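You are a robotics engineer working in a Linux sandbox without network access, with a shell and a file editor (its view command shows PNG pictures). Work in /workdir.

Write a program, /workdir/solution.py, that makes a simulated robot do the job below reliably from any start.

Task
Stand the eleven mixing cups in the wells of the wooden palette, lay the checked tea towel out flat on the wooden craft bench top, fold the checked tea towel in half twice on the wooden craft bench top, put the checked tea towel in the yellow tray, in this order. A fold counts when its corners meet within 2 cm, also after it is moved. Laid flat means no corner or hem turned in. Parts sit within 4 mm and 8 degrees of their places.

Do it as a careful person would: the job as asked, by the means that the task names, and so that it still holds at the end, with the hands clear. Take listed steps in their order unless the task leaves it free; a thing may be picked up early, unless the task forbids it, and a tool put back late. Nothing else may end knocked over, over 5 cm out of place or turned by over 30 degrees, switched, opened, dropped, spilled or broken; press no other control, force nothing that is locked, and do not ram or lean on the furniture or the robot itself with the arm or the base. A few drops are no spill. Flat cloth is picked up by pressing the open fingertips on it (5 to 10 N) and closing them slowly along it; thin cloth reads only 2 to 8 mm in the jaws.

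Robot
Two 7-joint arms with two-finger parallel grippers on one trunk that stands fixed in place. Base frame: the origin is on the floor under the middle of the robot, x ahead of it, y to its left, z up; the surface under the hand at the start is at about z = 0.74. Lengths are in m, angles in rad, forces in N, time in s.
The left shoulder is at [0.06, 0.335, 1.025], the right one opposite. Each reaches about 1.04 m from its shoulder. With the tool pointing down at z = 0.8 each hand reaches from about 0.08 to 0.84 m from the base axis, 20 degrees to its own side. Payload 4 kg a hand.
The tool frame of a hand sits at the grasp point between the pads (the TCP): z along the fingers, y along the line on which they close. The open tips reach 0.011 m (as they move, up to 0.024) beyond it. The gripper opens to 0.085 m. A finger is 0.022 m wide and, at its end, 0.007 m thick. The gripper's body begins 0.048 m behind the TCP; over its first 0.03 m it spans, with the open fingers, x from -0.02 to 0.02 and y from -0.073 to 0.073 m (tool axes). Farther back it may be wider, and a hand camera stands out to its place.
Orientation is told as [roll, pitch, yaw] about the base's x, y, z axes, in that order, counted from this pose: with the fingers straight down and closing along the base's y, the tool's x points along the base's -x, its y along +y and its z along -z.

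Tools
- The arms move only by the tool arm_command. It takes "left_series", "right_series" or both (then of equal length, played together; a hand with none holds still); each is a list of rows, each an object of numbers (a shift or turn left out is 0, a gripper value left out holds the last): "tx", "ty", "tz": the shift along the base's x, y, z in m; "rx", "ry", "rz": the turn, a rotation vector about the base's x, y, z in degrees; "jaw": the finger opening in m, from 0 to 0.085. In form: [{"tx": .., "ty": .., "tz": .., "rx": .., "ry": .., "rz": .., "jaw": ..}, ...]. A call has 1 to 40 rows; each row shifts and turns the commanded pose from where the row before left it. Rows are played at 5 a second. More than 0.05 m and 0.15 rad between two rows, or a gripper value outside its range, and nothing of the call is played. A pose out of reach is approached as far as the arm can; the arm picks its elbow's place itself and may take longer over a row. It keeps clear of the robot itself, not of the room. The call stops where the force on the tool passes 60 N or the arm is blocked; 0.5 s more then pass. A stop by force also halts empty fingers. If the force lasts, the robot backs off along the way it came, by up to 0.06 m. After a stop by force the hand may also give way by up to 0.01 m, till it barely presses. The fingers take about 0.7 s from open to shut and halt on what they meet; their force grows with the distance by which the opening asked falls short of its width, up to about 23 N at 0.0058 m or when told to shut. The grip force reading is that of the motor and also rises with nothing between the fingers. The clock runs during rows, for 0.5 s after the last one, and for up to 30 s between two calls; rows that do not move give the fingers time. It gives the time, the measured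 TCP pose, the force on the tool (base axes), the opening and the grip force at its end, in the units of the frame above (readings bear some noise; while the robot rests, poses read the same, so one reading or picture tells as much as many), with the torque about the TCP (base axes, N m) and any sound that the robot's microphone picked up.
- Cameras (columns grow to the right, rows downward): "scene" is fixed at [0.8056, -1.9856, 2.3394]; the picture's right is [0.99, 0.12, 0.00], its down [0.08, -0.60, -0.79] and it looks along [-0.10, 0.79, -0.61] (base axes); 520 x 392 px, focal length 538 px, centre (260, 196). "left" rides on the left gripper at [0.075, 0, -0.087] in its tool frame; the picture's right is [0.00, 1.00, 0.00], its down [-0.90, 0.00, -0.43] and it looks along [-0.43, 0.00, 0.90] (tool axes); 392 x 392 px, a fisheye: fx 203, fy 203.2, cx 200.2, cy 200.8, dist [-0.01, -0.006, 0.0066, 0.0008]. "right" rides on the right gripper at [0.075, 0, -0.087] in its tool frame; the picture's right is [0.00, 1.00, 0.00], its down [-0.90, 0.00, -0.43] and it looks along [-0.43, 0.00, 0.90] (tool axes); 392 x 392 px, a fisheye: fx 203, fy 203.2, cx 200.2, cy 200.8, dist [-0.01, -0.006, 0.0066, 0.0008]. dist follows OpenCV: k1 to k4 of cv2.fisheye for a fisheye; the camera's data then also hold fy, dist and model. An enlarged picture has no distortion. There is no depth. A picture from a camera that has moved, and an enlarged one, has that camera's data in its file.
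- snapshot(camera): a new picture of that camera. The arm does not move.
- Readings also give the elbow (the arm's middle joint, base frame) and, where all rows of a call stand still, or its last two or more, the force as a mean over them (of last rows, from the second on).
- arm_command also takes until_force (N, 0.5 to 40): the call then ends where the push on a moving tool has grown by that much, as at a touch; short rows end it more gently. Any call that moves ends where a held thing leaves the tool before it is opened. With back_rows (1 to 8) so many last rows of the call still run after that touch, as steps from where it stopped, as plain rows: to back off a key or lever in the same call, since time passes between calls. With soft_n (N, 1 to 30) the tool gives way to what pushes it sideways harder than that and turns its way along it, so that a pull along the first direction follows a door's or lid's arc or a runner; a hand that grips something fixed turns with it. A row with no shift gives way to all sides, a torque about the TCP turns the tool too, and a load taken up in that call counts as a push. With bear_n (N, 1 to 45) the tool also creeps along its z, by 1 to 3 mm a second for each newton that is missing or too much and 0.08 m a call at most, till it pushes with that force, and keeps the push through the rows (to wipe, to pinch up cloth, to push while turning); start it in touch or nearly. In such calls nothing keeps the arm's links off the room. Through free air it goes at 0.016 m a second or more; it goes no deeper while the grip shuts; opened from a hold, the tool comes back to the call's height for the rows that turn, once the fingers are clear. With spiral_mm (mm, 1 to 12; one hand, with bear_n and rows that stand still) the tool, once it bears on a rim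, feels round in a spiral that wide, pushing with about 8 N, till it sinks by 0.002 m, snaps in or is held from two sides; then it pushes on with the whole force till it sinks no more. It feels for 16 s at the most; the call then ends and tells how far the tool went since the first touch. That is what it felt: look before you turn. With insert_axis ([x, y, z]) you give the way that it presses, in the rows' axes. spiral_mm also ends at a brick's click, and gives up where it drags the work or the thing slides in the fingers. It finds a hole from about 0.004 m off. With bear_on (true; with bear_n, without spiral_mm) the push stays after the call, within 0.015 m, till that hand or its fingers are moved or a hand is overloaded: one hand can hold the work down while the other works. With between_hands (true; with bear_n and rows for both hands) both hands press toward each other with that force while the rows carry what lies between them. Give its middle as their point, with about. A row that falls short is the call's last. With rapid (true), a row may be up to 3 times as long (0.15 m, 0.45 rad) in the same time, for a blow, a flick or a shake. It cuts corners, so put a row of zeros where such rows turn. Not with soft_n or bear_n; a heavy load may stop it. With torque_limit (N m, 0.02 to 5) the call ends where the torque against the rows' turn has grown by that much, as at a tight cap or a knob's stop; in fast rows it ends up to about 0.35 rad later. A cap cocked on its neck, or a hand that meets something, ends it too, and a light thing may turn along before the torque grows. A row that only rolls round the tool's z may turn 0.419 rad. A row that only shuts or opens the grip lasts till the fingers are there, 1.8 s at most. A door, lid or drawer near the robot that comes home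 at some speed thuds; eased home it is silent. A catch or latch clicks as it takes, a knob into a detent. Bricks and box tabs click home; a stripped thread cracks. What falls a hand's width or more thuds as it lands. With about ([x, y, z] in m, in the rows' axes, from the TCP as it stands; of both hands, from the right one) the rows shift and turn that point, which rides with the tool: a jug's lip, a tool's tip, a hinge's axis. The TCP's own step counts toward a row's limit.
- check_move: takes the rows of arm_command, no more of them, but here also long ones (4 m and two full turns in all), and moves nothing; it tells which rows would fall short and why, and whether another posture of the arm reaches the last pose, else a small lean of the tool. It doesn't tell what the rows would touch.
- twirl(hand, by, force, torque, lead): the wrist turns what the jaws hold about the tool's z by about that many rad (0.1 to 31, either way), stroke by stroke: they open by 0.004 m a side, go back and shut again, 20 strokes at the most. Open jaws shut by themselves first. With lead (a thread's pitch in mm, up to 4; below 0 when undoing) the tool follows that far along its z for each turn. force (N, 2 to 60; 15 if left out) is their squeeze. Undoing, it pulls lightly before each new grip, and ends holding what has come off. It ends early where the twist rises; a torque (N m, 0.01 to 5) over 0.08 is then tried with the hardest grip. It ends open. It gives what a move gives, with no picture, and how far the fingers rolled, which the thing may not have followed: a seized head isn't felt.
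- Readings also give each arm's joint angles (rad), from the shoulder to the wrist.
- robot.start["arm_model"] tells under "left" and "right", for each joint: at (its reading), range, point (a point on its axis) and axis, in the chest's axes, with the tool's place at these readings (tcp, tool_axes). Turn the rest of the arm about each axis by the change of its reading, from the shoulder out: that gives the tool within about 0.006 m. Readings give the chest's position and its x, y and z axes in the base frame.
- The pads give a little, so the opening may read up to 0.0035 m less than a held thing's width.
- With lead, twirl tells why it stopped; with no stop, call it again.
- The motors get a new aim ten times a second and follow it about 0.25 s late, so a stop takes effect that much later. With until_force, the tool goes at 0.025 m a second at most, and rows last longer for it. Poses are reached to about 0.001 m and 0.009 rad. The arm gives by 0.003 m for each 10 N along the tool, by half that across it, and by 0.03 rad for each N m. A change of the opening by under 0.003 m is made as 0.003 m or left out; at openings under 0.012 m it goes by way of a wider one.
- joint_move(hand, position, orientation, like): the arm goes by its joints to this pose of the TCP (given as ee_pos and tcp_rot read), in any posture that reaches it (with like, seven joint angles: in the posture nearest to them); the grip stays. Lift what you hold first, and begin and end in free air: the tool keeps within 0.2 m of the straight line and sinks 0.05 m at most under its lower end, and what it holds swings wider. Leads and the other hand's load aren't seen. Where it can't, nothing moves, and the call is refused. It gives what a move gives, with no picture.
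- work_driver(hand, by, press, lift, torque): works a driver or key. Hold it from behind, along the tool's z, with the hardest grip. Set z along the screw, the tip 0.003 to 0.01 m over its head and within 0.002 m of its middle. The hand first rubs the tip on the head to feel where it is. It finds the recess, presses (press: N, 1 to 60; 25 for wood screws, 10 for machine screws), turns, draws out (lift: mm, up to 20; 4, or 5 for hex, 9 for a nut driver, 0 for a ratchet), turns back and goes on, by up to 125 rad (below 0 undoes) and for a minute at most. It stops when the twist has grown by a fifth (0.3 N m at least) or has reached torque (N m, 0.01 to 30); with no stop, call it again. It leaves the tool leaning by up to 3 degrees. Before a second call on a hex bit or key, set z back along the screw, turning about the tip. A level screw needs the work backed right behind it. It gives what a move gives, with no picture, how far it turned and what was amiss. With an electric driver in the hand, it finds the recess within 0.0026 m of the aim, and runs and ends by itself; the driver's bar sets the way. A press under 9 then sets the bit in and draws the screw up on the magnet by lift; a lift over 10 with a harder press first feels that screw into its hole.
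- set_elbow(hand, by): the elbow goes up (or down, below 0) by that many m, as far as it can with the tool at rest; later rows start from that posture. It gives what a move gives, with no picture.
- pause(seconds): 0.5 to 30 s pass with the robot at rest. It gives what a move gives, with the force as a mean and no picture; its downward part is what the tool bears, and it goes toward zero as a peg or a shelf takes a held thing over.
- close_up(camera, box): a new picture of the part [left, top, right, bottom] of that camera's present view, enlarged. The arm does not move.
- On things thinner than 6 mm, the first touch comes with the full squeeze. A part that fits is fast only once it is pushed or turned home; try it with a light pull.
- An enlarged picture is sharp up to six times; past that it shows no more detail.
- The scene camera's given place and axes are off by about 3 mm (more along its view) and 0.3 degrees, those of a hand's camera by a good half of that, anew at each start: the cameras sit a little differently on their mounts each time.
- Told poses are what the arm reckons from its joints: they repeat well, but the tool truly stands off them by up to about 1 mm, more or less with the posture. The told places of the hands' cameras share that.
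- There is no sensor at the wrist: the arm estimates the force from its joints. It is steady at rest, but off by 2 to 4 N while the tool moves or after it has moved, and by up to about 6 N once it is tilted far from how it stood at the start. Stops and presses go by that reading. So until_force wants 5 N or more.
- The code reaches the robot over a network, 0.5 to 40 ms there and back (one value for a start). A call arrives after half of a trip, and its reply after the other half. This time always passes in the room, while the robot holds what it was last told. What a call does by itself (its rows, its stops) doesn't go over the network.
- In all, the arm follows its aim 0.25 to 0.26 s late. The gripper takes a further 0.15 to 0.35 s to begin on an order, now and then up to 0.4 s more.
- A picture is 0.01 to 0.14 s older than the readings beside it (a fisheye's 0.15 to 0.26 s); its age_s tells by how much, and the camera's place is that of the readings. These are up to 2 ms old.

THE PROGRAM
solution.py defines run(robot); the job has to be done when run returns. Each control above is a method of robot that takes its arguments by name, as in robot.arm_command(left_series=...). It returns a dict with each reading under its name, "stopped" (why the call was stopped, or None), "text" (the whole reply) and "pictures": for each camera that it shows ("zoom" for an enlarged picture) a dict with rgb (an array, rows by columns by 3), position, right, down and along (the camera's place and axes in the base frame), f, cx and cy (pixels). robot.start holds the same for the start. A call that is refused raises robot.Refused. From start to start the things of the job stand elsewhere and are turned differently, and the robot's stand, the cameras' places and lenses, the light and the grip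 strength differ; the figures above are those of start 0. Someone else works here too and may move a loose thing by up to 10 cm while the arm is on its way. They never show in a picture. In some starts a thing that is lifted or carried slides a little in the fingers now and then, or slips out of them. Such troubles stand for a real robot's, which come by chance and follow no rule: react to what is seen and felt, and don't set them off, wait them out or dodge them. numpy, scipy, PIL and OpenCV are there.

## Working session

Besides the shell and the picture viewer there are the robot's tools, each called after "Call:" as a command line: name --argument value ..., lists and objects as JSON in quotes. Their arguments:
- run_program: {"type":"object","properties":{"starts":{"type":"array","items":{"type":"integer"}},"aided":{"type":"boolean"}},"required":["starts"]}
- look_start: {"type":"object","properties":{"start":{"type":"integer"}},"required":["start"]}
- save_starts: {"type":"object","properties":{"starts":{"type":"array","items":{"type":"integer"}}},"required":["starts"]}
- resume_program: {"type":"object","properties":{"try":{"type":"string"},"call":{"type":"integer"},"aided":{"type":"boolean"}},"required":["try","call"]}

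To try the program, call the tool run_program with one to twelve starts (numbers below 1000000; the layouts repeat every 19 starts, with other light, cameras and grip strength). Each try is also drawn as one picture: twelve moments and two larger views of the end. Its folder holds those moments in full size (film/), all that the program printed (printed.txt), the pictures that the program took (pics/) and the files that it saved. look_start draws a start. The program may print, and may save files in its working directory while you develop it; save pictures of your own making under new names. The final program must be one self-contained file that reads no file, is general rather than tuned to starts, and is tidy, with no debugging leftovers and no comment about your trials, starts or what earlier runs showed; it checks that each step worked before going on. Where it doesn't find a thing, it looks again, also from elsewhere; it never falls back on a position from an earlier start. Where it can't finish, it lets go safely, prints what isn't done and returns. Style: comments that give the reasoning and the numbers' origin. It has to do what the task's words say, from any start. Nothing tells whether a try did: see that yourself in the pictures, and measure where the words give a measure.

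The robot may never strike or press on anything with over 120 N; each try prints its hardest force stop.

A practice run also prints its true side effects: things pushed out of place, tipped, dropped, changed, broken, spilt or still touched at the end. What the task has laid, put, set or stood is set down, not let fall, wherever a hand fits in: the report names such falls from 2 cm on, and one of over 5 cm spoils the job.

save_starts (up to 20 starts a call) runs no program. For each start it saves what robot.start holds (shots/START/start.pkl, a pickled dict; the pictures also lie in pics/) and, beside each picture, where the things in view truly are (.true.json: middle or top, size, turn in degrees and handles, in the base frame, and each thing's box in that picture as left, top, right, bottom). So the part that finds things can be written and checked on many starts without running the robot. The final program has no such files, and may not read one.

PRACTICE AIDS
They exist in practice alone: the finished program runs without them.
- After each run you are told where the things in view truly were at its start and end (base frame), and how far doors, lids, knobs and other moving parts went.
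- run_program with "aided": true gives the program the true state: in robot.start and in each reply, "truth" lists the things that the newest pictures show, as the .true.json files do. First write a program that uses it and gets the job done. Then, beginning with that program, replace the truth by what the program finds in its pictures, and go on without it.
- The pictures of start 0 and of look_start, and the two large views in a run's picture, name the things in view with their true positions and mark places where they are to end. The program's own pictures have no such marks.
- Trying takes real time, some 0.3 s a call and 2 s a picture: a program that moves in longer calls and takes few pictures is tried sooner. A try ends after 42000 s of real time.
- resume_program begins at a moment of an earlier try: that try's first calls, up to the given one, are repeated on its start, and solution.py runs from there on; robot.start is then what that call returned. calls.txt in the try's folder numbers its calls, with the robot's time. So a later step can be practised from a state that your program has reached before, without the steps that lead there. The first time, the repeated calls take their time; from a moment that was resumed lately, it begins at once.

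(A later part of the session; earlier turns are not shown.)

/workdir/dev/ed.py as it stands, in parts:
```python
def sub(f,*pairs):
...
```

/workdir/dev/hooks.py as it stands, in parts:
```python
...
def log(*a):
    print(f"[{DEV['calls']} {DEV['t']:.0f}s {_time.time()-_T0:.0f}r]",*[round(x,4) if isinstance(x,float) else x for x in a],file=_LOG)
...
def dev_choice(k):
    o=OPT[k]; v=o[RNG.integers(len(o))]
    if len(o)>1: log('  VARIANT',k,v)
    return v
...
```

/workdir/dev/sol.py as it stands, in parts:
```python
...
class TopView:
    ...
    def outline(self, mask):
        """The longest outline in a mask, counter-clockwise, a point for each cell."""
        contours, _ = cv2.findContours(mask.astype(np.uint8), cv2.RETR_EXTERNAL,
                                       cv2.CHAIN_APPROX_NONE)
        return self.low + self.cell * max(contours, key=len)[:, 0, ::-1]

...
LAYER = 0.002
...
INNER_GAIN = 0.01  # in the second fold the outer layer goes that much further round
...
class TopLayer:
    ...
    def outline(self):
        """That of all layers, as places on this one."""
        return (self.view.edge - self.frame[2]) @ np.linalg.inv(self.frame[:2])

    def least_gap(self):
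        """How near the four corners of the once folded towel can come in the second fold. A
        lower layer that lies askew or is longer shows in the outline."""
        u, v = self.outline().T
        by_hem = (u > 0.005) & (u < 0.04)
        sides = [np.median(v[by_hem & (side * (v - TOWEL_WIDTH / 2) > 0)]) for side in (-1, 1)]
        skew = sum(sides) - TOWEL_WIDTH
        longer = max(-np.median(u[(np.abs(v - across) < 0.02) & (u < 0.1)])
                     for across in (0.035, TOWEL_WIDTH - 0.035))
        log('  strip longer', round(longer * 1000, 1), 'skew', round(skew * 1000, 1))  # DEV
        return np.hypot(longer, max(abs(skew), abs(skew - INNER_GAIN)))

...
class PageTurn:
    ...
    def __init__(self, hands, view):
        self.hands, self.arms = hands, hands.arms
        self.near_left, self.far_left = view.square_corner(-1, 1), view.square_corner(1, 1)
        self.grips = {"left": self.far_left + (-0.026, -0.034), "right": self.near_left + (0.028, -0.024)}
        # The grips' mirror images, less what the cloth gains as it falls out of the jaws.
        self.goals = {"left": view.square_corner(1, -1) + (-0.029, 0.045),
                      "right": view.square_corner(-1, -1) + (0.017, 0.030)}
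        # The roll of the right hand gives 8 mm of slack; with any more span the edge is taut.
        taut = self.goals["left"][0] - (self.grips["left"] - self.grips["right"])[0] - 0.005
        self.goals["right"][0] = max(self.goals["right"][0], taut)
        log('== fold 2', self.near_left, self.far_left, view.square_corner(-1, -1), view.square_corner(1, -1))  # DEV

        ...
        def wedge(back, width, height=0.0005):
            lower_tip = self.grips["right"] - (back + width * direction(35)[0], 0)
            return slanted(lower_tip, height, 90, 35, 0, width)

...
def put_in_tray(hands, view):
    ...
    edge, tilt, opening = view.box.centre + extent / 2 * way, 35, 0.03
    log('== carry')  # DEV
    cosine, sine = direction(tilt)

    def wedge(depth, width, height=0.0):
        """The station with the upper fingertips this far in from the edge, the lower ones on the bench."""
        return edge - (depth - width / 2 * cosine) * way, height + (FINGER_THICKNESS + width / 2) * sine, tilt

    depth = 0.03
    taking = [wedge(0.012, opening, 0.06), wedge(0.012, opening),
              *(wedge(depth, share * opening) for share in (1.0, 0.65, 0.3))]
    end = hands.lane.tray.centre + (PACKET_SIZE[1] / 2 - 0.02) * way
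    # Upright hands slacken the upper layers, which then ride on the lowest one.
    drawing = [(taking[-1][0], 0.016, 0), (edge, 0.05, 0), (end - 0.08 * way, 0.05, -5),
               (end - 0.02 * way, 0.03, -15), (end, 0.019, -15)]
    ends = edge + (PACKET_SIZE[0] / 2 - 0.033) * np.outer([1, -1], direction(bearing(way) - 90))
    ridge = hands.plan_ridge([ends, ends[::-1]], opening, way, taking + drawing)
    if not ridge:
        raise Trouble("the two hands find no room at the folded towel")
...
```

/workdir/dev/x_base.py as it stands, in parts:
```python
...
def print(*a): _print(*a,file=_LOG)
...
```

```bash
cd /workdir && cat src/p7*
```

```text
# ----------------------------------------------------------------------------------------
# Handling the towel
# ----------------------------------------------------------------------------------------

PINCH_FORCE = 9       # the upper end of the 5 to 10 N that flat cloth wants
PLEAT_OPENING = 0.04  # a narrower pinch raises too little cloth, a wider one bunches it
CORNER_INSET = 0.035  # a corner pinched within 2.5 cm of its point may stay creased for good
LEAST_SPAN = 0.21     # at 0.185 m the two cameras touch
LEAST_CLEARANCE = 0.015
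HEM_FLAP = 0.052      # from the hem to the inner finger; the outer one is just on the cloth


@dataclass
class Lane:
    """The free strip of bench between the board and the tray."""
    edge_x: float
    right_y: float
    tray: Rectangle

    @property
    def left_y(self):
        return self.tray.corners[:, 1].min()

    @property
    def middle(self):
        return np.array([self.place(TOWEL_LENGTH)[0], (self.right_y + self.left_y) / 2])

    def place(self, depth):
        """Where the flat towel's centre belongs if it measures `depth` along x: clear of the
        bench's edge, the board and the robot, and where either hand reaches its far hem."""
        spare = (TOWEL_LENGTH - depth) / 4
        return np.array([max(self.edge_x + 0.025, 0.36) + spare + depth / 2,
                         max(self.right_y + 0.04 + TOWEL_LENGTH / 2, -0.01)])

    def has_room(self, point):
        """Whether a finger can come down here, on the bench or in the tray."""
        in_lane = self.right_y + 0.01 < point[1] < self.left_y + 0.1 and point[0] > self.edge_x + 0.008
        from_tray = self.tray.outside(point)
        return from_tray < -0.018 or (in_lane and from_tray > 0.015)


@dataclass
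class Grip:
    """Where a hand pinches up a pleat."""
    hand: str
    point: np.ndarray
    along: np.ndarray   # the pleat's direction; the cloth hangs straight if it faces the other hand
    inward: np.ndarray  # from the hem into the cloth; zero where there is no hem to go by
    opening: float
    flap: float = 0.0   # the cloth between the hem and the inner finger
    heading: float = None  # if the hand is to keep it; else it turns to face the other hand
    lean: int = 0       # towards the heading, as far as the reach allows
    twist: float = 0.0  # added to the heading while it pinches
    top: float = 0.0    # how high the cloth may be piled there
    travel: tuple = (0.0, 0.0)  # how far it is to slide, for which it needs reach too

    @classmethod
    def on_hem(cls, hand, hem_point, along, cloth_point, opening, flap):
        """One finger behind the other as seen from the hem."""
        inward = np.sign(cross(along, cloth_point - hem_point)) * direction(bearing(along) + 90)
        return cls(hand, hem_point + (flap - opening / 2) * inward, along, inward, opening, flap)

    @classmethod
    def on_tip(cls, hand, tip, inward, depth=0.055, opening=0.055):
        """Crosswise, this far in from a tip. Wide open, it takes hold of any number of layers."""
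        return cls(hand, tip.point + depth * inward, inward, np.zeros(2), opening, top=0.1 * depth)

    @classmethod
    def on_corner(cls, hand, corner, inset):
        if not corner.real:
            return cls.on_tip(hand, corner, corner.inward, 0.05)
        along, across = corner.hems
        return cls.on_hem(hand, corner.point + inset * along, along, corner.point + across,
                          PLEAT_OPENING, HEM_FLAP)

    def fingers(self):
        """Where the two open tips come down."""
        out = (self.opening + FINGER_THICKNESS) / 2 * direction(bearing(self.along) + self.twist + 90)
        return self.point + [out, -out]

    def headings(self):
        """The heading for pinching, and the one that turns the pleat to the other hand. The
        camera goes on the inner side unless the wrist's range of 175 degrees forbids it."""
        if self.heading is not None:
            return self.heading + self.twist, self.heading
        for flip in (0, 180):
            facing = (flip - 90) * SIDE[self.hand]
            heading = wrap(bearing(self.along) + flip, facing)
            if abs(heading - azimuth(self.hand, self.point)) < 155:
                break
        return heading, facing

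    def pose(self, height):
        """With the open tips this high over the bench. Both tips must press alike, so the hand
        may lean only about the line on which they close."""
        heading = self.headings()[0]
        for lean in sorted(range(-30, 35, 5), key=lambda lean: abs(lean - self.lean)):
            z = BENCH_Z + height + FINGER_WIDTH / 2 * abs(direction(lean)[1])
            pose = tool_pose(at_height(self.point, z), heading, lean, offset=(0, 0, tip_length(self.opening)))
            if in_reach(self.hand, pose) and in_reach(self.hand, shifted(pose, *self.travel)):
                return pose
        raise Trouble(f"the {self.hand} hand cannot pinch at {np.round(self.point, 2)}")


class Ridge:
    """A pleat right across the towel, which both hands move as one piece and lay along a way."""

    def __init__(self, grips, way):
        self.grips, self.way = grips, way
        self.middle = (grips[0].point + grips[1].point) / 2
        # It turns square to the way; in doubt so that the left hand comes to the left.
        angle = wrap(bearing(grips[0].point - grips[1].point), 90)
        self.turn = wrap(bearing(way) + 90, 90 + 0.7 * (angle - 90), 180) - angle

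    def pose(self, grip, middle, height, tilt=0.0, turned=1.0):
        """At a station: the middle between the fingertips, their height, how far the crest is
        tilted forwards, and how much of the turn is made."""
        turn = Rotation.from_euler("z", turned * self.turn, degrees=True)
        roll = Rotation.from_rotvec(tilt * np.cross(UP, at_height(self.way, 0)), degrees=True)
        heading = grip.heading + grip.twist * (height == 0)
        axes = (roll * turn).as_matrix() @ tool_axes(tool_pose(np.zeros(3), heading, grip.lean))
        corner = FINGER_WIDTH / 2 * abs(axes[2, 0])
        tip = at_height(middle, BENCH_Z + height + corner) + turn.apply(at_height(grip.point - self.middle, 0))
        return pose_of(tip - axes @ SHUT_TIP, axes, grip.heading + turned * self.turn)

    def paths(self, stations):
        return {grip.hand: [self.pose(grip, *station) for station in stations] for grip in self.grips}

    def can_follow(self, stations):
        """The last joint ends at 175 degrees, and it must spin where the wrist is nearly straight."""
        for station in stations:
            poses = {grip.hand: self.pose(grip, *station) for grip in self.grips}
            bends, twists = np.transpose([wrist_angles(hand, pose) for hand, pose in poses.items()])
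            if bends.min() < 10 or np.abs(twists).max() > 155 or clearance(poses) < LEAST_CLEARANCE \
                    or not all(in_reach(hand, pose) for hand, pose in poses.items()):
                return False
        return True


class ClothHands:
    """What the hands can do with the towel."""

    def __init__(self, eyes, lane):
        self.eyes, self.arms, self.lane = eyes, eyes.arms, lane
        self.held = {}
        self.track = lane.middle[1]  # the y between the hands while they hold the towel spread
        self.drawn = None  # the way in which it was drawn out, if one hand put it down last

    def rest(self, hand):
        self.arms.move({hand: resting_pose(hand, -90 * SIDE[hand])}, rapid=True)

    def look(self, spot=None, height=0.43, z=CLOTH_Z):
        """A sharp top view of the whole towel, which is searched for if it is not at the spot.
        The right camera is the calibrated one, but only the left one gets over the tray."""
        lane = self.lane
        search = [lane.place(TOWEL_LENGTH), lane.tray.centre, lane.middle - [0, 0.3], lane.middle + [0.2, 0]]
        spot = search.pop(0) if spot is None else spot
        for centrings in (2, 1, 0):
            view = None
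            while view is None:
                hand = "left" if spot[1] > lane.left_y - 0.05 else "right"
                hand = OTHER[hand] if hand in self.held else hand
                poses = {hand: viewing_pose(hand, spot, height, -90 * SIDE[hand])}
                if not self.held:
                    poses[OTHER[hand]] = resting_pose(OTHER[hand], 90 * SIDE[hand])
                self.arms.move(poses, jaw=JAW_MAX, rapid=True)
                pictures = [self.eyes.snapshot(hand)]
                try:
                    view = TowelView(pictures, (lane.edge_x - 0.02, spot[1] - 0.4),
                                     (1.0, spot[1] + 0.4), lane.edge_x)
                except OutOfSight:
                    if self.held or not search:
                        raise
                    spot = search.pop(0)
            low, high = view.edge.min(axis=0) - 0.025, view.edge.max(axis=0) + 0.025
            if self.held or not centrings or not view.cut_off.any():
                break
            spot = 0.85 * (low + high) / 2 + 0.15 * view.edge[view.cut_off].mean(axis=0)
        pictures += self.eyes.tiles(hand, low, high, z)
        view = TowelView(pictures, low, high, lane.edge_x, z)
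        dev_towel(view, pictures, lane)  # DEV
        return view

    def tip_heights(self, view):
        """How much higher each outer corner's tip stands than the flattest one. The camera that
        took the view looks at them again, each from right above it."""
        aside = shifted(resting_pose("left", -90), y=0.03, z=0.05)
        heights = []
        for corner in view.outer_corners:
            self.arms.move({"left": aside, "right": viewing_pose("right", corner.point, 0.25, 90)}, rapid=True)
            low, high = corner.point - 0.11, corner.point + 0.11
            above = TowelView([self.eyes.close_up("right", low, high, CLOTH_Z)], low, high, self.lane.edge_x)
            heights.append(view.tip_height(corner, above))
        dev_tips(view, heights)  # DEV
        return np.subtract(heights, min(heights))

    def can_pinch(self, grips, onward=None):
        """Whether the hands can take these grips, and go on along paths."""
        try:
            paths = {grip.hand: [grip.pose(0.09), grip.pose(0.0)] for grip in grips}
        except Trouble:
            return False
        poses = {hand: resting_pose(hand, -90 * SIDE[hand]) for hand in HANDS}
        poses.update({hand: self.arms.aim[hand] for hand in self.held})
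        poses.update({hand: path[-1] for hand, path in paths.items()})
        if clearance(poses) < LEAST_CLEARANCE:
            return False
        for hand, path in (onward or {}).items():
            paths[hand] += path
        fingers = np.vstack([grip.fingers() for grip in grips])
        return all(map(self.lane.has_room, fingers)) and self.arms.can_move(paths)

    def approach(self, grips):
        self.arms.move({grip.hand: grip.pose(0.09) for grip in grips}, rapid=True,
                       jaw={grip.hand: grip.opening for grip in grips})
        self.arms.move({grip.hand: [grip.pose(grip.top + height) for height in (0.025, 0.012, 0.005)]
                        for grip in grips})

    def slide(self, grips, *shifts):
        """Press the open tips on the cloth and slide it: it clings to them better than to the
        bench. Each of the shifts holds one vector for each grip, counted from its start."""
        self.approach(grips)
        hands = [grip.hand for grip in grips]
        self.arms.set_jaws(hands, *[grips[0].opening] * 3, bear_n=6)
        self.arms.move({hand: [shifted(self.arms.aim[hand], *shift) for shift in path]
                        for hand, *path in zip(hands, *shifts)}, step=0.015, bear_n=6)
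        log('slid', [self.arms.force(h) for h in hands])  # DEV
        self.arms.shift(hands, z=0.08)

    def press_tip(self, corner):
        """Stroke the shut fingers outwards over a corner whose tip stands up, and press it down."""
        hand = "left" if corner.point[1] > self.lane.middle[1] else "right"
        grip = Grip(hand, corner.point + 0.032 * corner.inward, direction(bearing(corner.inward) + 90),
                    np.zeros(2), 0.0, travel=-0.024 * corner.inward)
        log('== press', corner.point)  # DEV
        self.rest(OTHER[hand])
        if self.can_pinch([grip]):
            self.approach([grip])
            self.arms.shift([hand], *grip.travel, step=0.006)
            self.arms.set_jaws([hand], 0, 0, 0, bear_n=6)
            log('pressed', self.arms.force(hand), self.tip(hand))  # DEV
            self.arms.shift([hand], z=0.08)

    def pinch(self, grips):
        """Press the open tips on the cloth and shut them slowly. At a hem the hand moves inward
        as they shut, so that the inner finger stands still and pins the towel where it lies."""
        arms = self.arms
        self.approach(grips)
        steps = round(max(grip.opening for grip in grips) / 0.005)
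        pressing = 6 + round(max(grip.top for grip in grips) / 0.003)  # it creeps 3 mm a row
        series = {}
        for grip in grips:
            widths = np.linspace(grip.opening, 0, steps + 1)[1:]
            # A row without any shift would wait a second for the fingers.
            shift = at_height(grip.inward * grip.opening / 2 / steps, -0.0001)
            closing = [dict(zip(ROW_KEYS, shift.tolist()), jaw=width) for width in widths.tolist()]
            series[f"{grip.hand}_series"] = [{"jaw": grip.opening}] * pressing + closing + [{"jaw": 0}] * 3
        stopped = arms.call("arm_command", **series, bear_n=PINCH_FORCE)["stopped"]
        for grip in grips:
            arms.resync(grip.hand)
            self.held[grip.hand] = grip
        log('pinched', [(g.hand, g.point, arms.opening(g.hand), arms.force(g.hand), arms.aim[g.hand][2]) for g in grips])  # DEV
        if stopped:
            self.let_go(grip.hand for grip in grips)
            raise Slipped(stopped)
        self.check_hold(0.0013)
        arms.shift([grip.hand for grip in grips], z=0.02, step=0.011)
        log('  lifted', [arms.opening(g.hand) for g in grips])  # DEV
        self.check_hold(0.0013)
        self.drawn = np.zeros(2)

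    def check_hold(self, least=0.0005, hands=None):
        """Two layers keep the jaws 1.5 mm or more apart; empty, they read 0."""
        for hand in hands or self.held:
            if self.arms.opening(hand) < least:
                raise Slipped(f"the {hand} hand holds no cloth")

    def let_go(self, hands):
        hands = list(hands)
        self.arms.set_jaws(hands, 0.055)
        for hand in hands:
            self.held.pop(hand, None)
        self.arms.shift(hands, z=0.08, step=0.025)

    def holding_pose(self, hand, xy, height):
        return reaching_pose(hand, at_height(xy, BENCH_Z + height), self.held[hand].headings()[1], SHUT_TIP)

    def side_by_side(self, span, *stations):
        """Paths of both hands, a span apart, through stations given as (x, height)."""
        return {hand: [self.holding_pose(hand, (x, self.track + SIDE[hand] * span / 2), height)
                       for x, height in stations] for hand in HANDS}

    def plan_ridge(self, orders, opening, way, stations, twist=0.0):
        """How to hold a ridge at its two ends, which may go to the left and right hand in any of
        the given orders: with the hands as upright as they can be if they are to take it through
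        the stations without touching each other. Returns None if there is no way."""
        for leans in sorted(itertools.product(range(0, 40, 10), repeat=2), key=np.linalg.norm):
            for ends, flips in itertools.product(orders, itertools.product((1, -1), repeat=2)):
                grips = []
                for hand, point, lean, flip in zip(HANDS, ends, leans, flips):
                    along = flip * unit(np.mean(ends, axis=0) - point)
                    heading = wrap(bearing(along), azimuth(hand, point))
                    grips.append(Grip(hand, point, along, np.zeros(2), opening,
                                      heading=heading, lean=flip * lean, twist=twist))
                ridge = Ridge(grips, way)
                if ridge.can_follow([(ridge.middle, 0, 0, 0), *stations]) \
                        and self.can_pinch(grips, ridge.paths(stations)):
                    log('  ridge', [(g.hand, g.point, round(g.heading), g.lean) for g in grips])  # DEV
                    return ridge
        return None

    def clamp(self, ridge, stations):
        """Take a fold by its faces. The stations lead from above it down to the bench in front
        of it, on till it lies between the fingers, and on while they shut."""
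        arms, opening = self.arms, ridge.grips[0].opening
        arms.move(ridge.paths(stations[:1]), jaw=opening, rapid=True)
        arms.move(ridge.paths(stations[1:-2]), step=0.008)
        hand_shot(arms, 'left', 'in', (110, 150, 290, 330)); log_towel('in')  # DEV
        for station, width in zip(stations[-2:], (0.6 * opening, 0.2 * opening)):
            with suppress(Slipped):  # a loop that gives way in the jaws may be told as lost
                arms.move(ridge.paths([station]), jaw=width)
        arms.set_jaws(HANDS, 0, 0)
        self.held = {grip.hand: grip for grip in ridge.grips}
        hand_shot(arms, 'left', 'shut', (110, 150, 290, 330)); log('clamped', [(arms.opening(h), arms.force(h)) for h in HANDS]); log_towel('shut')  # DEV
        self.check_hold(0.0013)

    def carry(self, ridge, stations):
        self.arms.move(ridge.paths(stations), step=0.02)
        log('  tips', [self.tip(h) for h in self.held], [self.arms.opening(h) for h in self.held]); log_towel('carried')  # DEV
        self.check_hold()

    def leave(self, ridge):
        """Open the jaws a little and draw them off forwards, so that the ridge tips over that way."""
        self.arms.set_jaws(HANDS, 0.03)
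        self.held.clear()
        self.arms.move({hand: [shifted(self.arms.aim[hand], *ahead * ridge.way, up)
                               for ahead, up in ((0.04, 0.025), (0.06, 0.09))] for hand in HANDS}, step=0.015)

    def tip(self, hand):
        pose = self.arms.pose(hand)
        return pose[:3] + tool_axes(pose) @ SHUT_TIP

    def span(self):
        return np.linalg.norm(self.tip("left") - self.tip("right"))

    def diagonal(self, hand):
        """The far and the near end of a hand's longest way across the lane."""
        side, y = SIDE[hand], self.lane.middle[1]
        return np.array([[0.74, y - 0.13 * side], [max(self.lane.edge_x + 0.03, 0.33), y + 0.22 * side]])

    def trail(self, hand):
        """Let the towel hang from one hand, so that a corner is lowest, and draw it across the
        lane on a shallow slope: friction rolls that corner out flat. Returns the way drawn."""
        start, end = self.diagonal(hand)
        clear = TOWEL_DIAGONAL + 0.01
        self.arms.move({hand: [self.holding_pose(hand, self.lane.middle, 0.3),
                               self.holding_pose(hand, start, clear)]})
        log_towel('hang')  # DEV
        self.arms.move({hand: [self.holding_pose(hand, start, clear - 0.06),
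                               self.holding_pose(hand, (start + end) / 2, 0.28),
                               self.holding_pose(hand, end, 0.13)]}, step=0.035)
        self.check_hold()
        return start, end

    def put_down(self, hand):
        """Draw the towel out on the bench at its full length, and let go."""
        far, near = self.diagonal(hand)
        self.arms.move({hand: [self.holding_pose(hand, near, 0.34),
                               self.holding_pose(hand, far + 0.1 * (near - far), 0.03)]})
        self.let_go([hand])
        self.drawn = unit(far - near)

    def hang(self, way, span):
        """Lift the towel clear with both hands, at the place from which it will be laid. The
        hands swing into line about their middle, so that they keep their distance."""
        middle = self.lane.middle[0]
        top = (middle - 0.24 if way > 0 else middle + 0.27, TOWEL_LENGTH)
        paths = self.side_by_side(span, (middle, 0.25), top)
        halfway = {hand: (self.arms.aim[hand] + paths[hand][0]) / 2 for hand in HANDS}
        apart = (halfway["left"] - halfway["right"])[:3]
        for hand in HANDS:
            paths[hand].insert(0, shifted(halfway[hand], *SIDE[hand] * (span * unit(apart) - apart) / 2))
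        self.arms.move(paths)
        self.check_hold()

    def stretch(self, way):
        """Hang the towel and draw it taut; returns a span at which it is just slack again."""
        self.hang(way, max(self.span() - 0.015, LEAST_SPAN))
        more = (TOWEL_DIAGONAL - self.span()) / 2
        self.arms.move({hand: self.holding_pose(hand, self.tip(hand)[:2] + [0, SIDE[hand] * more], TOWEL_LENGTH)
                        for hand in HANDS}, step=0.005, until_force=6)
        log('  stretched', self.span(), self.arms.force('left'), self.arms.force('right')); log_towel()  # DEV
        self.check_hold()
        return max(self.span() - 0.012, LEAST_SPAN)

    def draw_over_edge(self, span, depth):
        """Let the lower hem hang 4 cm below the bench top and draw it up over the near edge,
        which catches and opens a tip that is tucked under too tightly to roll out."""
        edge, low = self.lane.edge_x, depth - HEM_FLAP - 0.045
        out = (edge - 0.028, low + 0.07)
        drawing = self.side_by_side(span, out, (out[0], low), (edge + 0.035, low), (edge + 0.15, low + 0.01))
        if self.arms.can_move(drawing):
            log('== edge')  # DEV
            self.arms.move(self.side_by_side(span, out), step=0.02)
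            self.check_hold()
            self.arms.move(drawing, step=0.01)

    def lay(self, way, span, depth, end):
        """Lay down the towel, which hangs `depth` low, while the hands move to x = `end`: away
        from the robot (way 1) or towards it (way -1)."""
        start, _, z = self.tip("left")
        if all(grip.flap for grip in self.held.values()):  # going back a little spreads the flap
            last = [(end + way * 0.02, 0.028), (end + way * 0.01, 0.012), (end - way * 0.008, 0.004)]
        else:  # a corner may dangle under a hand, and is not to be creased
            last = [(end - way * 0.03, 0.03), (end, 0.018)]
        self.arms.move(self.side_by_side(span, (start, min(depth - 0.02, z - BENCH_Z)), *last), step=0.03)
        log_towel('laid')  # DEV
        self.check_hold()
        self.let_go(HANDS)
```

```bash
cd /workdir && cp -r src src_bak21 && cat dev/hooks.py && cat dev/y3.py && cat dev/build.py && cat dev/ed.py && cat dev/folds.py && cat dev/t_carry.py
```

```text
# ---- dev hooks ----
import time as _time, pickle as _pickle
_T0=_time.time(); _LOG=open('log.txt','a',buffering=1); DEV=dict(t=0,calls=0,truth=[],n=0)
np.set_printoptions(precision=4,suppress=True,linewidth=200,legacy='1.25')
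def log(*a):
    print(f"[{DEV['calls']} {DEV['t']:.0f}s {_time.time()-_T0:.0f}r]",*[round(x,4) if isinstance(x,float) else x for x in a],file=_LOG)
def dev_call(c,args,r):
    DEV['calls']+=1; DEV['t']=r.get('t',DEV['t'])
    if r.get('truth'): DEV['truth']=r['truth']
    x=[f'{k}: {v}' for k,v in r.items() if 'out of reach' in k or 'fall short' in k or 'sound' in k or 'hear' in k]
    if r.get('left_elbow',[0,0])[1]>max(DEV.get('el',0)+0.02,0.40): DEV['el']=r['left_elbow'][1]; log('  ELBOW y',DEV['el'])
    if r['stopped'] or x and c!='set_elbow': log('  !!',c,(r['stopped'] or '')[:110],*[s[:200] for s in x])
def true_thing(name):
    return next((t for t in DEV['truth'] if name in t['name']),None)
def log_towel(tag=''):
    t=true_thing('tea towel')
    if t: log('  TRUE',tag,t['own_corners'],t['lies_open'],t['top_z'])
def dump(tag,**data):
    DEV['n']+=1; _pickle.dump(dict(data,truth=DEV['truth']),open(f"d{DEV['n']:03d}_{tag}.pkl",'wb'))
def show(tag,view,lines=(),texts=()):
    DEV['n']+=1; im=view.rgb[...,::-1].copy()
    px=lambda p: np.round((np.asarray(p)[...,:2]-view.low)[...,::-1]/view.cell).astype(np.int32)
    for pts,col in lines: cv2.polylines(im,[px(pts)],False,col,1,cv2.LINE_AA)
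    for p,s in texts:
        for col,th in(((0,0,0),3),((255,255,255),1)): cv2.putText(im,s,tuple(int(v) for v in np.minimum(px(p)+4,[im.shape[1]-8*len(s),im.shape[0]-3])),0,0.45,col,th)
    cv2.imwrite(f"v{DEV['n']:03d}_{tag}_{DEV['calls']}.jpg",im)
def scene_shot(arms,p,r=0.3):
    try: scene_shot_(arms,p,r)
    except Exception as e: log('no scene shot',repr(e)[:60])
def scene_shot_(arms,p,r=0.3):
    if 'sc' not in DEV: DEV['sc']=arms.robot.start['pictures'].get('scene') or arms.call('snapshot',camera='scene')['pictures']['scene']
    c=DEV['sc']; u,v=project(c,p); w=c['f']*r/camera_coordinates(c,p)[2]
    rep=arms.call('close_up',camera='scene',box=[float(x) for x in(max(0,u-w*1.3),max(0,v-w),min(520,u+w*1.3),min(392,v+w))])
    DEV['n']+=1; cv2.imwrite(f"v{DEV['n']:03d}_scene_{DEV['calls']}.jpg",rep['pictures']['zoom']['rgb'][...,::-1])
def hand_shot(arms,h,tag,box=(110,130,290,310)):
    rep=arms.call('close_up',camera=h,box=np.clip(box,0,392).tolist())
    DEV['n']+=1; cv2.imwrite(f"v{DEV['n']:03d}_{tag}_{DEV['calls']}.jpg",rep['pictures']['zoom']['rgb'][...,::-1])
def dev_towel(view,pictures,lane,tag='towel'):
    dump(tag,pictures=pictures,low=view.low,high=view.xy[-1,-1],edge_x=lane.edge_x); DEV['n']-=1
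    C=view.corners; t=true_thing('tea towel')
    L=[([k.point+0.02*k.hems[0],k.point,k.point+0.02*k.hems[1]],(0,160,0) if k.real else (0,255,255)) for k in C]
    L+=[([e.point+0.006*e.hems[1] for e in h.ends],(255,128,0)) for h in view.hems]
    if t: L+=[([np.array(q[:2])+0.004*direction(a) for a in range(0,361,45)],(255,0,0)) for q in t['own_corners']]
    show(tag,view,L,[(k.point,f'{k.stripes.count(1)}:{k.misfit:.2f}') for k in C if k.misfit<0.45])
    log('look',[(k.point.round(3).tolist(),k.stripes.count(1),round(k.misfit,2)) for k in C if k.misfit<0.45],'hems',list({(id(h.ends[0])):round(h.length/CHECK,1) for h in view.hems[::-1]}.values())); log_towel()
import os as _os
START=int(__import__('re').findall(r'start(\d+)',_os.getcwd())[0]) if 'start' in _os.getcwd() else -1
RNG=np.random.default_rng(abs(START))
class OutOfTime(Exception): pass
def dev_budget():
    if _time.time()-_T0>DEV.get('budget',1e9): raise OutOfTime()
def true_cups(): return [t for t in DEV['truth'] if 'mixing' in t['name']]
def dev_true_cup(cup):
    T=sorted(true_cups(),key=lambda t:np.linalg.norm(t['centre']-cup.centre))
    if T: log('  ERR',((cup.centre-T[0]['centre'])*1000).round(1),round(cup.tilt),T[0]['tilt'])
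def dev_gap(view,body,box):
    t=true_thing('tea towel'); g=None
    if t:
        C=np.array(t['own_corners']); D=np.linalg.norm(C[:,None]-C,axis=-1)*1000; g=np.sort(D[np.triu_indices(4,1)]).round()[[0,1] if view.share>0.4 else [0,2,5]]
    log('RESULT',g,'share',round(view.share,3),'body',(body*1000).round(),'box',(box*1000).round())
def dev_cups_result(eyes,cups):
    if not DEV['truth']: return log('CUPS done')
    eyes.snapshot('right'); tp=true_thing('palette')
    W=well_centres(Rectangle(np.array(tp['centre'][:2]),tp['yaw'],PALETTE_SIZE) if tp else cups.palette); T=true_cups()
    log('CUPS',len(T),bool(tp),max(np.linalg.norm(t['centre'][:2]-W,axis=1).min() for t in T),sorted({t['centre'][2] for t in T}),max(t['tilt'] for t in T))
def both_shots(arms,tag):
    for h in HANDS: hand_shot(arms,h,tag,(100,120,300,320))
    log_towel(tag)
OPT=dict(over=[0.03,0.037],depth3=[0.03,0.04],tipw=[0.04,0.055])
def dev_choice(k):
    o=OPT[k]; v=o[RNG.integers(len(o))]
    if len(o)>1: log('  VARIANT',k,v)
    return v
def dev_tips(view,heights):
    t=true_thing('tea towel'); z=None
    if t:
        C=np.array(t['own_corners']); z=[round(1000*C[np.argmin(np.linalg.norm(C[:,:2]-c.point,axis=1)),2]-741) for c in view.outer_corners]
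    log('  TIPS',(1000*np.array(heights)).round(1),z)

_run=run
def run(robot):
    import traceback
    DEV['budget']=BUDGET
    try:
        _run(robot); log('JOB END')
        while _time.time()-_T0<BUDGET-2200 and DEV['t']<1500: DEV['towel'].do()
    except OutOfTime: log('END budget')
    except Exception: log('CRASH',traceback.format_exc()); raise
BUDGET=6500
import sys,glob
parts=[open(f).read().strip('\n') for f in sorted(glob.glob('/workdir/src/p*.py'))]
s='\n\n\n'.join(parts)+'\n'
if sys.argv[1:]==['final']:
    s=''.join(l for l in s.splitlines(True) if not l.rstrip().endswith('# DEV'))
else:
    open('/workdir/dev/sol.py','w').write(s+open('/workdir/dev/hooks.py').read().replace("open('log.txt','a',buffering=1)","__import__('sys').stdout"))
    s+=open('/workdir/dev/hooks.py').read()+''.join(open(f).read() for f in sys.argv[1:])
compile(s,'solution.py','exec')
open('/workdir/solution.py','w').write(s)
def sub(f,*pairs):
    import glob
    f=glob.glob('/workdir/src/'+f+'*')[0] if not f.startswith('dev') else '/workdir/'+f; s=open(f).read()
    for a,b in zip(pairs[::2],pairs[1::2]):
        if isinstance(a,tuple):
            assert s.count(a[0])==1,(f,a[0],s.count(a[0])); i=s.index(a[0]); j=s.index(a[1],i+1) if a[1] else len(s); s=s[:i]+b+s[j:]
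        else:
            assert s.count(a)==1,(f,a,s.count(a)); s=s.replace(a,b)
    open(f,'w').write(s)
# table of every fold attempt: true corner offsets after fold 1, fold 2, carry
import sys,glob,re,ast,numpy as np
run=sys.argv[1]; A=[]
for d in sorted(glob.glob(f'/workdir/runs/{run}_start*')):
    L=open(d+'/log.txt').read().replace('array','').splitlines(); C=None; a=None; tags={}
    for l in L:
        m=re.match(r'\[(\d+) (\d+)s (\d+)r\] (.*)',l)
        if not m: continue
        n,t,s=int(m[1]),int(m[2]),m[4]
        q=re.search(r'TRUE (\w*) (\[\[.*\]\])',s)
        if q:
            C=np.array(ast.literal_eval(q[2]))*1000
            if a is not None and q[1]: a.setdefault('T'+q[1],[]).append(C)
            if a is not None and a.get('wait'): a[a.pop('wait')]=C
        if '== fold 1' in s: a=dict(start=d[-3:],dir=d,call=n,t=t,flat=C,f1=s,res=[],notes=[]); A.append(a)
        if a is None: continue
        if 'FLAT' in s or '== unravel' in s or '== by hem' in s or '== smooth' in s: a=None; continue
        if s.startswith('RESULT ['): a['res'].append((n,C,s))
        if 'RESULT est' in s: a.setdefault('est',[]).append(float(s.split()[-1]))
        if 'strip longer' in s: a['strip']=s
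        if s.strip().startswith('corners ['): a['wait']='gripped'; a['op']=s
        if s.strip().startswith('over ['): a['wait']='over'; a['ov']=s
        if 'TROUBLE' in s or '!!' in s: a['notes'].append(s[:60])
        if 'VARIANT depth3' in s: a['depth']=s.split()[-1]
        if s.strip().startswith('ridge') and 'ridge' not in a: a['ridge']=s
def order(C):
    """indices: top-left, low-left, top-right, low-right from the hanging/strip state"""
    i=np.argsort(-C[:,1]); l,r=i[:2],i[2:]
    return l,r
if __name__=='__main__':
  for a in A:
    if not a['res']: print(a['start'],a['call'],'no strip',a['notes'][:1]); continue
    C=a['res'][0][1]; l,r=order(C); H=a['Tcarried'][0]
    # the far one while hanging is on top
    tl,bl=l[np.argsort(-C[l,2]-0.01*H[l,0])]; tr=[k for k in r if abs(k-tl) in(1,3)][0]; br=[k for k in r if k!=tr][0]; a['idx']=tl,bl,tr,br
    f=lambda v:'(%3d %3d %2d)'%tuple(v)
    s=f"{a['start']} {a['call']:4d} {a['f1'][10:14]} hang L{f(H[bl]-H[tl])} R{f(H[br]-H[tr])} | low-top L{f(C[bl]-C[tl])} R{f(C[br]-C[tr])} {a.get('strip','')[8:]}"
    print(s)
    P=[x for x in a['res'] if 'share 0.2' in x[2] or 'share 0.3' in x[2]]
    if P:
        for tag,k in(('   packet',0),('   tray  ',2)):
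            if len(P)>k:
                C=P[k][1]; D=np.linalg.norm(C[:,None]-C,axis=-1).max(); o=C[tr]
                print(f"       {tag} {P[k][0]:4d} gap {D:3.0f} est {a['est'][k]:4.1f}  1st{f(C[bl]-o)} 2nd{f(C[tl]-o)} 4th{f(C[br]-o)}",a.get('depth','') if k else a.get('op','')[9:],a['notes'] if not k and len(a['notes'])>1 else '')
import sys,glob,re,numpy as np
for run in sys.argv[1:]:
  for d in sorted(glob.glob(f'/workdir/runs/{run}_start*')):
    L=open(d+'/log.txt').read().splitlines()
    for i,l in enumerate(L):
        if '== carry' not in l: continue
        T=lambda l:np.array(eval(re.search(r'\[\[.*\]\]',l).group()))*1000
        pre=next(x for x in L[i::-1] if 'TRUE' in x); C0=T(pre)
        S=[]; extra=''
        for x in L[i+1:]:
            if 'TRUE' in x:
                S.append(T(x))
                if 'TRUE  [' in x: break
            if 'clamped' in x: extra+=str(re.findall(r'\((0\.\d+),',x))
            if 'ridge' in x: extra+=str(re.findall(r'\), (-?\d+, -?\d+)\)',x))
        # order: by z in the packet is unreliable; use the last strip
        j=next(k for k in range(i,0,-1) if '== fold 2' in L[k]); St=T(next(x for x in L[j::-1] if 'TRUE' in x))
        k=next(k for k in range(j,0,-1) if '== fold 1' in L[k]); Fl=T(next(x for x in L[k::-1] if 'TRUE' in x))
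        left=np.argsort(-St[:,1])[:2]; right=np.argsort(-St[:,1])[2:]
        rl=L[next(q for q in range(k,j) if 'ridge' in L[q])]; P=np.array(re.findall(r'array\(\[ *(-?[\d.]+) *, *(-?[\d.]+) *\]',rl),float)*1000
        a=P[0]-P[1]; top=lambda n:(Fl[n,:2]-P[1])@[a[1],-a[0]]>0
        o=[next(n for n in left if not top(n)),next(n for n in left if top(n)),next(n for n in right if top(n)),next(n for n in right if not top(n))]
        f=lambda C:'(%3d %3d %3d)'%tuple(C[[o[0],o[1],o[3]],1]-C[o[2],1])
        print(d[-3:],l.split()[0],f(C0),'|',' '.join(map(f,S)),'| y3 %4d'%(S[-1][o[2],1]-S[-2][o[2],1]) if len(S)>1 else '',extra,'top',re.findall(r'[\d.]+$',pre))
```

```bash
cd /workdir && cat src/p0* src/p1*
```

```text
"""Stand eleven mixing cups in a palette, then spread, fold and put away a tea towel.

Everything is found with the two hand cameras: the scene camera stands somewhere else at
each start and may see next to nothing. Their pictures are projected onto level planes of
known height, which gives metric top views without any depth.

Lengths are in m, forces in N and angles in degrees, unless a comment says otherwise.
"""
import itertools
from contextlib import suppress
from dataclasses import dataclass, replace
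from functools import cached_property

import cv2
import numpy as np
from scipy import ndimage
from scipy.optimize import least_squares, minimize
from scipy.spatial.transform import Rotation

HANDS = ("left", "right")
SIDE = {"left": 1, "right": -1}
OTHER = {"left": "right", "right": "left"}
UP = np.array([0.0, 0.0, 1.0])
BENCH_Z = 0.74  # from the robot's data sheet


class Trouble(Exception):
    """A step did not go as planned; the caller may look again and retry."""


class Slipped(Trouble):
    """What a hand held has left its fingers."""


class OutOfSight(Trouble):
    """A picture does not show what it was taken for."""


def report(trouble):
    print(f"Trying again, because {trouble}.")
    log('TROUBLE', trouble)  # DEV


def unit(vector):
    vector = np.asarray(vector, float)
    return vector / max(np.linalg.norm(vector), 1e-12)


def direction(angle):
    """The level unit vector at this angle from the base's x."""
    return np.array([np.cos(np.radians(angle)), np.sin(np.radians(angle))])


def bearing(vector):
    return float(np.degrees(np.arctan2(vector[1], vector[0])))


def wrap(angle, about=0.0, period=360.0):
    """The equivalent of an angle that lies nearest to `about`."""
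    return about + (angle - about + period / 2) % period - period / 2


def cross(a, b):
    return a[0] * b[1] - a[1] * b[0]


def at_height(xy, z):
    xy = np.asarray(xy, float)[..., :2]
    return np.concatenate([xy, np.full(xy.shape[:-1] + (1,), z)], axis=-1)


def climb(score, start, steps):
    """The parameters near `start` at which a score is highest; `steps` are the first strides."""
    simplex = np.vstack([np.zeros(len(steps)), np.eye(len(steps))])
    best = minimize(lambda x: -score(start + x * steps), simplex[0], method="Nelder-Mead",
                    options={"initial_simplex": simplex, "xatol": 0.03, "fatol": 1.0})
    return start + best.x * steps
# ----------------------------------------------------------------------------------------
# Arms
#
# A pose is [x, y, z, heading, lean about x, lean about y] of the TCP. With no lean the
# fingers point down, the camera sits towards the heading and the jaws close across it.
# The heading is never wrapped, so a path cannot wind the wrist the wrong way round.
# ----------------------------------------------------------------------------------------

SHOULDER = {hand: np.array([0.06, 0.335 * SIDE[hand], 1.025]) for hand in HANDS}
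UPPER_ARM, FOREARM, WRIST_TO_TCP = 0.421, 0.314, 0.310  # between the arm model's joints
WRIST_SPANS = 0.265, 0.722  # shoulder to wrist; the elbow's range allows 0.244 to 0.735
FINGER_WIDTH, FINGER_THICKNESS, JAW_MAX = 0.022, 0.007, 0.085
CAMERA_IN_TOOL = np.array([0.075, 0.0, -0.087])
ROW_KEYS = ("tx", "ty", "tz", "rx", "ry", "rz")
ROW_SHIFT, ROW_TURN, CALL_ROWS = 0.04, 8.3, 40  # inside arm_command's limits


def tip_length(opening):
    """How far the fingertips reach beyond the TCP: they swing on an arc, fitted to the
    data sheet's 0.024 m when shut and 0.011 m when open."""
    return 0.024 - 0.055 + np.sqrt(0.055 ** 2 - (opening / 2 - 0.007) ** 2)


SHUT_TIP = (0.0, 0.0, tip_length(0.0))


def tool_axes(pose):
    lean = Rotation.from_rotvec([pose[4], pose[5], 0.0], degrees=True)
    turn = Rotation.from_euler("z", pose[3], degrees=True)
    return (lean * turn).as_matrix() @ np.diag([1.0, -1.0, -1.0])


def tool_pose(point, heading, lean=0.0, towards=None, offset=(0.0, 0.0, 0.0)):
    """The pose that puts `offset` (tool frame) at `point`, with the fingers swung by `lean`
    from straight down towards a bearing (by default the heading)."""
    x, y = lean * direction(heading if towards is None else towards)
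    pose = np.array([0.0, 0.0, 0.0, heading, y, -x])
    pose[:3] = np.asarray(point, float) - tool_axes(pose) @ np.asarray(offset, float)
    return pose


def pose_of(position, axes, near_heading):
    """The pose that has these tool axes."""
    up = -axes[:, 2]
    lean = unit([-up[1], up[0], 0.0]) * np.arccos(np.clip(up[2], -1.0, 1.0))
    heading = bearing(Rotation.from_rotvec(-lean).apply(axes[:, 0]))
    return np.array([*position, wrap(heading, near_heading), *np.degrees(lean[:2])])


def shifted(pose, x=0.0, y=0.0, z=0.0):
    return pose + np.array([x, y, z, 0.0, 0.0, 0.0])


def azimuth(hand, point):
    """The heading at which the last joint is in the middle of its range."""
    return bearing(np.asarray(point)[:2] - SHOULDER[hand][:2])


def wrist_offset(hand, pose):
    return pose[:3] - WRIST_TO_TCP * tool_axes(pose)[:, 2] - SHOULDER[hand]


def elbow_offset(wrist):
    """Where the elbow is when it points upward; both as seen from the shoulder."""
    span, along = np.linalg.norm(wrist), unit(wrist)
    cosine = min((UPPER_ARM ** 2 + span ** 2 - FOREARM ** 2) / (2 * UPPER_ARM * span), 1.0)
    return UPPER_ARM * (cosine * along + np.sqrt(1 - cosine ** 2) * unit(UP - along[2] * along))


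def wrist_angles(hand, pose):
    """With the elbow up: how far the wrist is bent, and how far its last joint is turned."""
    wrist = wrist_offset(hand, pose)
    x, y, z = unit(wrist - elbow_offset(wrist)) @ tool_axes(pose)
    return bearing((z, np.hypot(x, y))), wrap(bearing((x, y)), pose[3] - azimuth(hand, pose))


def in_reach(hand, pose):
    """Whether elbow and wrist stay short of their ends; the wrist's is at 117 degrees."""
    span = np.linalg.norm(wrist_offset(hand, pose))
    return WRIST_SPANS[0] < span < WRIST_SPANS[1] and wrist_angles(hand, pose)[0] < 109


def clearance(poses):
    """The gap between the two arms, whose own guard lets the cameras touch. Each arm is a
    chain of balls of 0.045 m radius; the one for the camera reaches 0.095 m from the axis."""
    balls = []
    for hand, pose in poses.items():
        wrist = wrist_offset(hand, pose)
        palm, camera = pose[:3] + [[0.0, 0.0, -0.05], [0.05, 0.0, -0.1]] @ tool_axes(pose).T
        joints = [palm, SHOULDER[hand] + wrist, SHOULDER[hand] + elbow_offset(wrist), SHOULDER[hand]]
        balls.append(np.vstack([camera, *(np.linspace(a, b, 12) for a, b in zip(joints, joints[1:]))]))
    return np.linalg.norm(balls[0][:, None] - balls[1], axis=-1).min() - 2 * 0.045


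def drawn_in(hand, pose):
    """The nearest pose that the elbow's range allows: the straight way between two poses in
    reach may leave it."""
    wrist = wrist_offset(hand, pose)
    return shifted(pose, *(unit(wrist) * np.clip(np.linalg.norm(wrist), *WRIST_SPANS) - wrist))


def reaching_pose(hand, point, heading, offset):
    """A pose in free air, leaning away from the shoulder no more than the reach demands."""
    for lean in sorted(range(-40, 65, 5), key=abs):
        pose = tool_pose(point, heading, lean, azimuth(hand, point), offset)
        if in_reach(hand, pose):
            return pose
    raise Trouble(f"the {hand} hand cannot reach {np.round(point, 2)}")


class Arms:
    """Absolute moves on top of arm_command's relative rows."""

    def __init__(self, robot):
        self.robot = robot
        self.readings = robot.start
        self.aim = {}      # the commanded pose, which the robot does not tell
        self.samples = {}  # how many readings that estimate rests on
        self.still = True
        if "t" not in self.readings: self.readings = robot.pause(seconds=0.5)  # DEV
        for hand in HANDS:
            self.resync(hand, 0.0)

    def call(self, control, **arguments):
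        try:
            reply = getattr(self.robot, control)(**arguments)
        except self.robot.Refused as refusal:
            raise Trouble(f"{control} was refused: {refusal}") from refusal
        if "t" in reply:
            self.readings, self.still = reply, control == "pause"
        dev_call(control, arguments, reply)  # DEV
        return reply

    @property
    def time(self):
        return self.readings["t"]

    def opening(self, hand):
        return self.readings[f"{hand}_gripper_width"]

    def force(self, hand):
        return np.array(self.readings[f"{hand}_wrist_force"])

    def pose(self, hand, near_heading=None):
        """The measured pose."""
        told = Rotation.from_euler("xyz", self.readings[f"{hand}_tcp_rot"]).as_matrix()
        return pose_of(self.readings[f"{hand}_ee_pos"], told @ np.diag([-1.0, 1.0, -1.0]),
                       self.aim[hand][3] if near_heading is None else near_heading)

    def resync(self, hand, near_heading=None):
        self.aim[hand] = self.pose(hand, near_heading)
        self.samples[hand] = 0

    def rows(self, paths, shift, turn):
        """Rows through the hands' waypoints, in step, and the pose that each row aims at."""
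        aims = {hand: [self.aim[hand]] for hand in paths}
        for waypoints in zip(*(np.atleast_2d(path) for path in paths.values())):
            legs = [goal - aims[hand][-1] for hand, goal in zip(paths, waypoints)]
            need = max(max(np.linalg.norm(leg[:3]) / shift,
                           (abs(leg[3]) + np.linalg.norm(leg[4:])) / turn) for leg in legs)
            for hand, goal in zip(paths, waypoints):
                poses = np.linspace(aims[hand][-1], goal, int(need) + 2)[1:]
                aims[hand].extend(drawn_in(hand, pose) for pose in poses)
        rows = {hand: [] for hand in paths}
        for hand, poses in aims.items():
            for a, b in zip(poses, poses[1:]):
                swing = Rotation.from_matrix(tool_axes(b) @ tool_axes(a).T)
                values = [*(b - a)[:3], *swing.as_rotvec(degrees=True)]
                rows[hand].append(dict(zip(ROW_KEYS, map(float, values))))
        return rows, aims

    def can_move(self, paths):
        rows, _ = self.rows(paths, 0.3, 45.0)
        reply = self.call("check_move", **{f"{hand}_series": rows[hand] for hand in paths})
        return not any("would fall short" in key for key in reply)

    def move(self, paths, jaw=(), step=ROW_SHIFT, rapid=False, **options):
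        """Take each hand through its waypoints. Returns False if until_force ended the
        move, and raises Trouble if anything else kept a hand from arriving."""
        # Rapid rows turn no faster than others, since that would swing the elbow out.
        rows, aims = self.rows(paths, 2.5 * step if rapid else step, ROW_TURN)
        if rapid:
            options["rapid"] = True
            for hand in paths:
                self.raise_elbow(hand)
        for hand in paths:
            widths = jaw.get(hand, ()) if isinstance(jaw, dict) else jaw
            for row, width in zip(rows[hand], np.atleast_1d(widths)):
                row["jaw"] = float(width)
        for first in range(0, len(next(iter(rows.values()))), CALL_ROWS):
            part = {f"{hand}_series": rows[hand][first:first + CALL_ROWS] for hand in paths}
            reply = self.call("arm_command", **part, **options)
            why = reply["stopped"] or next((f"{key}: {reply[key]}" for key in reply
                                            if "out of reach" in key), None)
            if why:
                for hand in paths:
                    passed = np.array(aims[hand][first:first + CALL_ROWS + 1])[:, 3]
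                    self.resync(hand, (passed.min() + passed.max()) / 2)
                if "as much as was asked" in why:
                    return False
                raise (Slipped if "left the tool" in why else Trouble)(why)
        for hand in paths:
            if "bear_n" in options:  # the tool has crept off the path
                self.samples[hand] = 0
            # Readings scatter by 1 mm about the commanded pose, so they are averaged.
            goal = aims[hand][-1]
            self.samples[hand] = min(self.samples[hand] + 1, 6)
            self.aim[hand] = goal + (self.pose(hand, goal[3]) - goal) / self.samples[hand]
        return True

    def raise_elbow(self, hand, tolerance=0.08):
        """The elbow drifts as the arm picks its own posture, and a wall may stand 0.2 m beside it."""
        upright = SHOULDER[hand] + elbow_offset(wrist_offset(hand, self.pose(hand)))
        if np.linalg.norm(self.readings[f"{hand}_elbow"] - upright) > tolerance:
            log('  elbow', hand, self.readings[f"{hand}_elbow"] - upright)  # DEV
            self.call("set_elbow", hand=hand, by=0.1)

    def shift(self, hands, x=0.0, y=0.0, z=0.0, **options):
        return self.move({hand: shifted(self.aim[hand], x, y, z) for hand in hands}, **options)

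    def set_jaws(self, hands, *widths, **options):
        """One standing row for each of the widths."""
        rows = [{"jaw": float(width)} for width in widths]
        reply = self.call("arm_command", **{f"{hand}_series": rows for hand in hands}, **options)
        if options or reply["stopped"]:
            for hand in hands:
                self.resync(hand)

    def settle(self):
        """Pictures are 0.25 s old, and that long before a move ends the hand is still under way."""
        if not self.still:
            self.call("pause", seconds=0.7)

    def is_flipped(self, hand):
        """Whether the wrist has bent through straight, which turns its range round."""
        return np.cos(self.readings[f"{hand}_joint angles"][4]) < -0.5

    def go_home(self, hand):
        """Into a known posture, elbow up and every rolling joint near the middle of its
        range: the arms may start with the wrist wound almost to either of its ends."""
        self.call("joint_move", hand=hand, position=[0.42, 0.335 * SIDE[hand], 1.08],
                  orientation=[0.0, 0.0, np.pi], like=[0.0, 0.2, 0.0, 1.6, 0.0, 1.3, 0.0])
        self.resync(hand, 0.0)
```

```bash
cd /workdir && python3 - <<'E'
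import sys; sys.path.insert(0,'dev')
from ed import sub
sub('p6',"""        lower layer that lies askew or is longer shows in the outline.\"\"\"""","""        lower layer that lies askew or is longer shows in the outline. One that is shorter has
        the missing length in a bulge at the fold, there and back.\"\"\"""",
"""        log('  strip longer', round(longer * 1000, 1), 'skew', round(skew * 1000, 1))  # DEV
        return np.hypot(longer, max(abs(skew), abs(skew - INNER_GAIN)))""",
"""        shorter = 2 * (u.max() - self.size[0] - LAYER)
        log('  strip longer', round(longer * 1000, 1), 'shorter', round(shorter * 1000, 1), 'skew', round(skew * 1000, 1))  # DEV
        return max(shorter, np.hypot(longer, max(abs(skew), abs(skew - INNER_GAIN))))""")
sub('p8',"(-0.029, 0.045)","(-0.026, 0.048)",
"""    depth = 0.03
    taking = [wedge(0.012, opening, 0.06), wedge(0.012, opening),
              *(wedge(depth, share * opening) for share in (1.0, 0.65, 0.3))]""",
"""    depth, push = 0.03, 0.0
    push = dev_choice('push')  # DEV
    taking = [wedge(0.012, opening, 0.06), wedge(0.012, opening),
              *(wedge(depth + push * (1 - share) / 0.7, share * opening) for share in (1.0, 0.65, 0.3))]""")
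sub('dev/hooks.py',"OPT=dict(over=[0.03,0.037],depth3=[0.03,0.04],tipw=[0.04,0.055])","OPT=dict(push=[0.0,0.008])")
E
python3 dev/build.py dev/y3.py && python3 -c "
import numpy as np
for s in range(715,727): print(s,s%19,np.random.default_rng(s).integers(2))"; ls dev/t_est*; cat dev/t_est6.py | head -60
```

```text
715 12 0
716 13 0
717 14 0
718 15 1
719 16 1
720 17 1
721 18 1
722 0 0
723 1 1
724 2 0
725 3 0
726 4 0
dev/t_est.py
dev/t_est2.py
dev/t_est3.py
dev/t_est4.py
dev/t_est5.py
dev/t_est6.py
import sys,pickle; sys.path.insert(0,'/workdir/dev')
import numpy as np, sol as so
so.log=lambda *a:None; so.dev_gap=lambda *a:None
R=pickle.load(open('/tmp/est2_074.pkl','rb'))
f=lambda v:'('+' '.join('%3d'%round(q) for q in v)+')'
D=pickle.load(open('/workdir/runs/080_start708/d005_towel.pkl','rb')); v=so.TowelView(D['pictures'],D['low'],D['high'],D['edge_x'],so.CLOTH_Z+so.LAYER)
L=so.TopLayer(v,None,np.array([1,1]),np.array([so.TOWEL_LENGTH/2,so.TOWEL_WIDTH])).seen_in(v)
C=np.array([t for t in D['truth'] if 'tea towel' in t['name']][0]['own_corners'])[[2,3,0,1]]*1000
for r in R+[dict(name='080    ',S=L,stripC=C)]:
    L=r['S']; S=r['stripC']; u,v=L.outline().T*1000
    prof=[u[(v>a)&(v<a+42)].max()-195.2 for a in range(0,290,42)]
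    side=[(-v[(u>a)&(u<a+30)].min(),v[(u>a)&(u<a+30)].max()-292.8) for a in range(5,160,30)]
    print(r['name'],'L',f(S[0]-S[1]),'R',f(S[3]-S[2]),'crest R..L',f(prof),'right',f([s[0] for s in side]),'left',f([s[1] for s in side]),'%.0f'%(1000*L.least_gap()))
```

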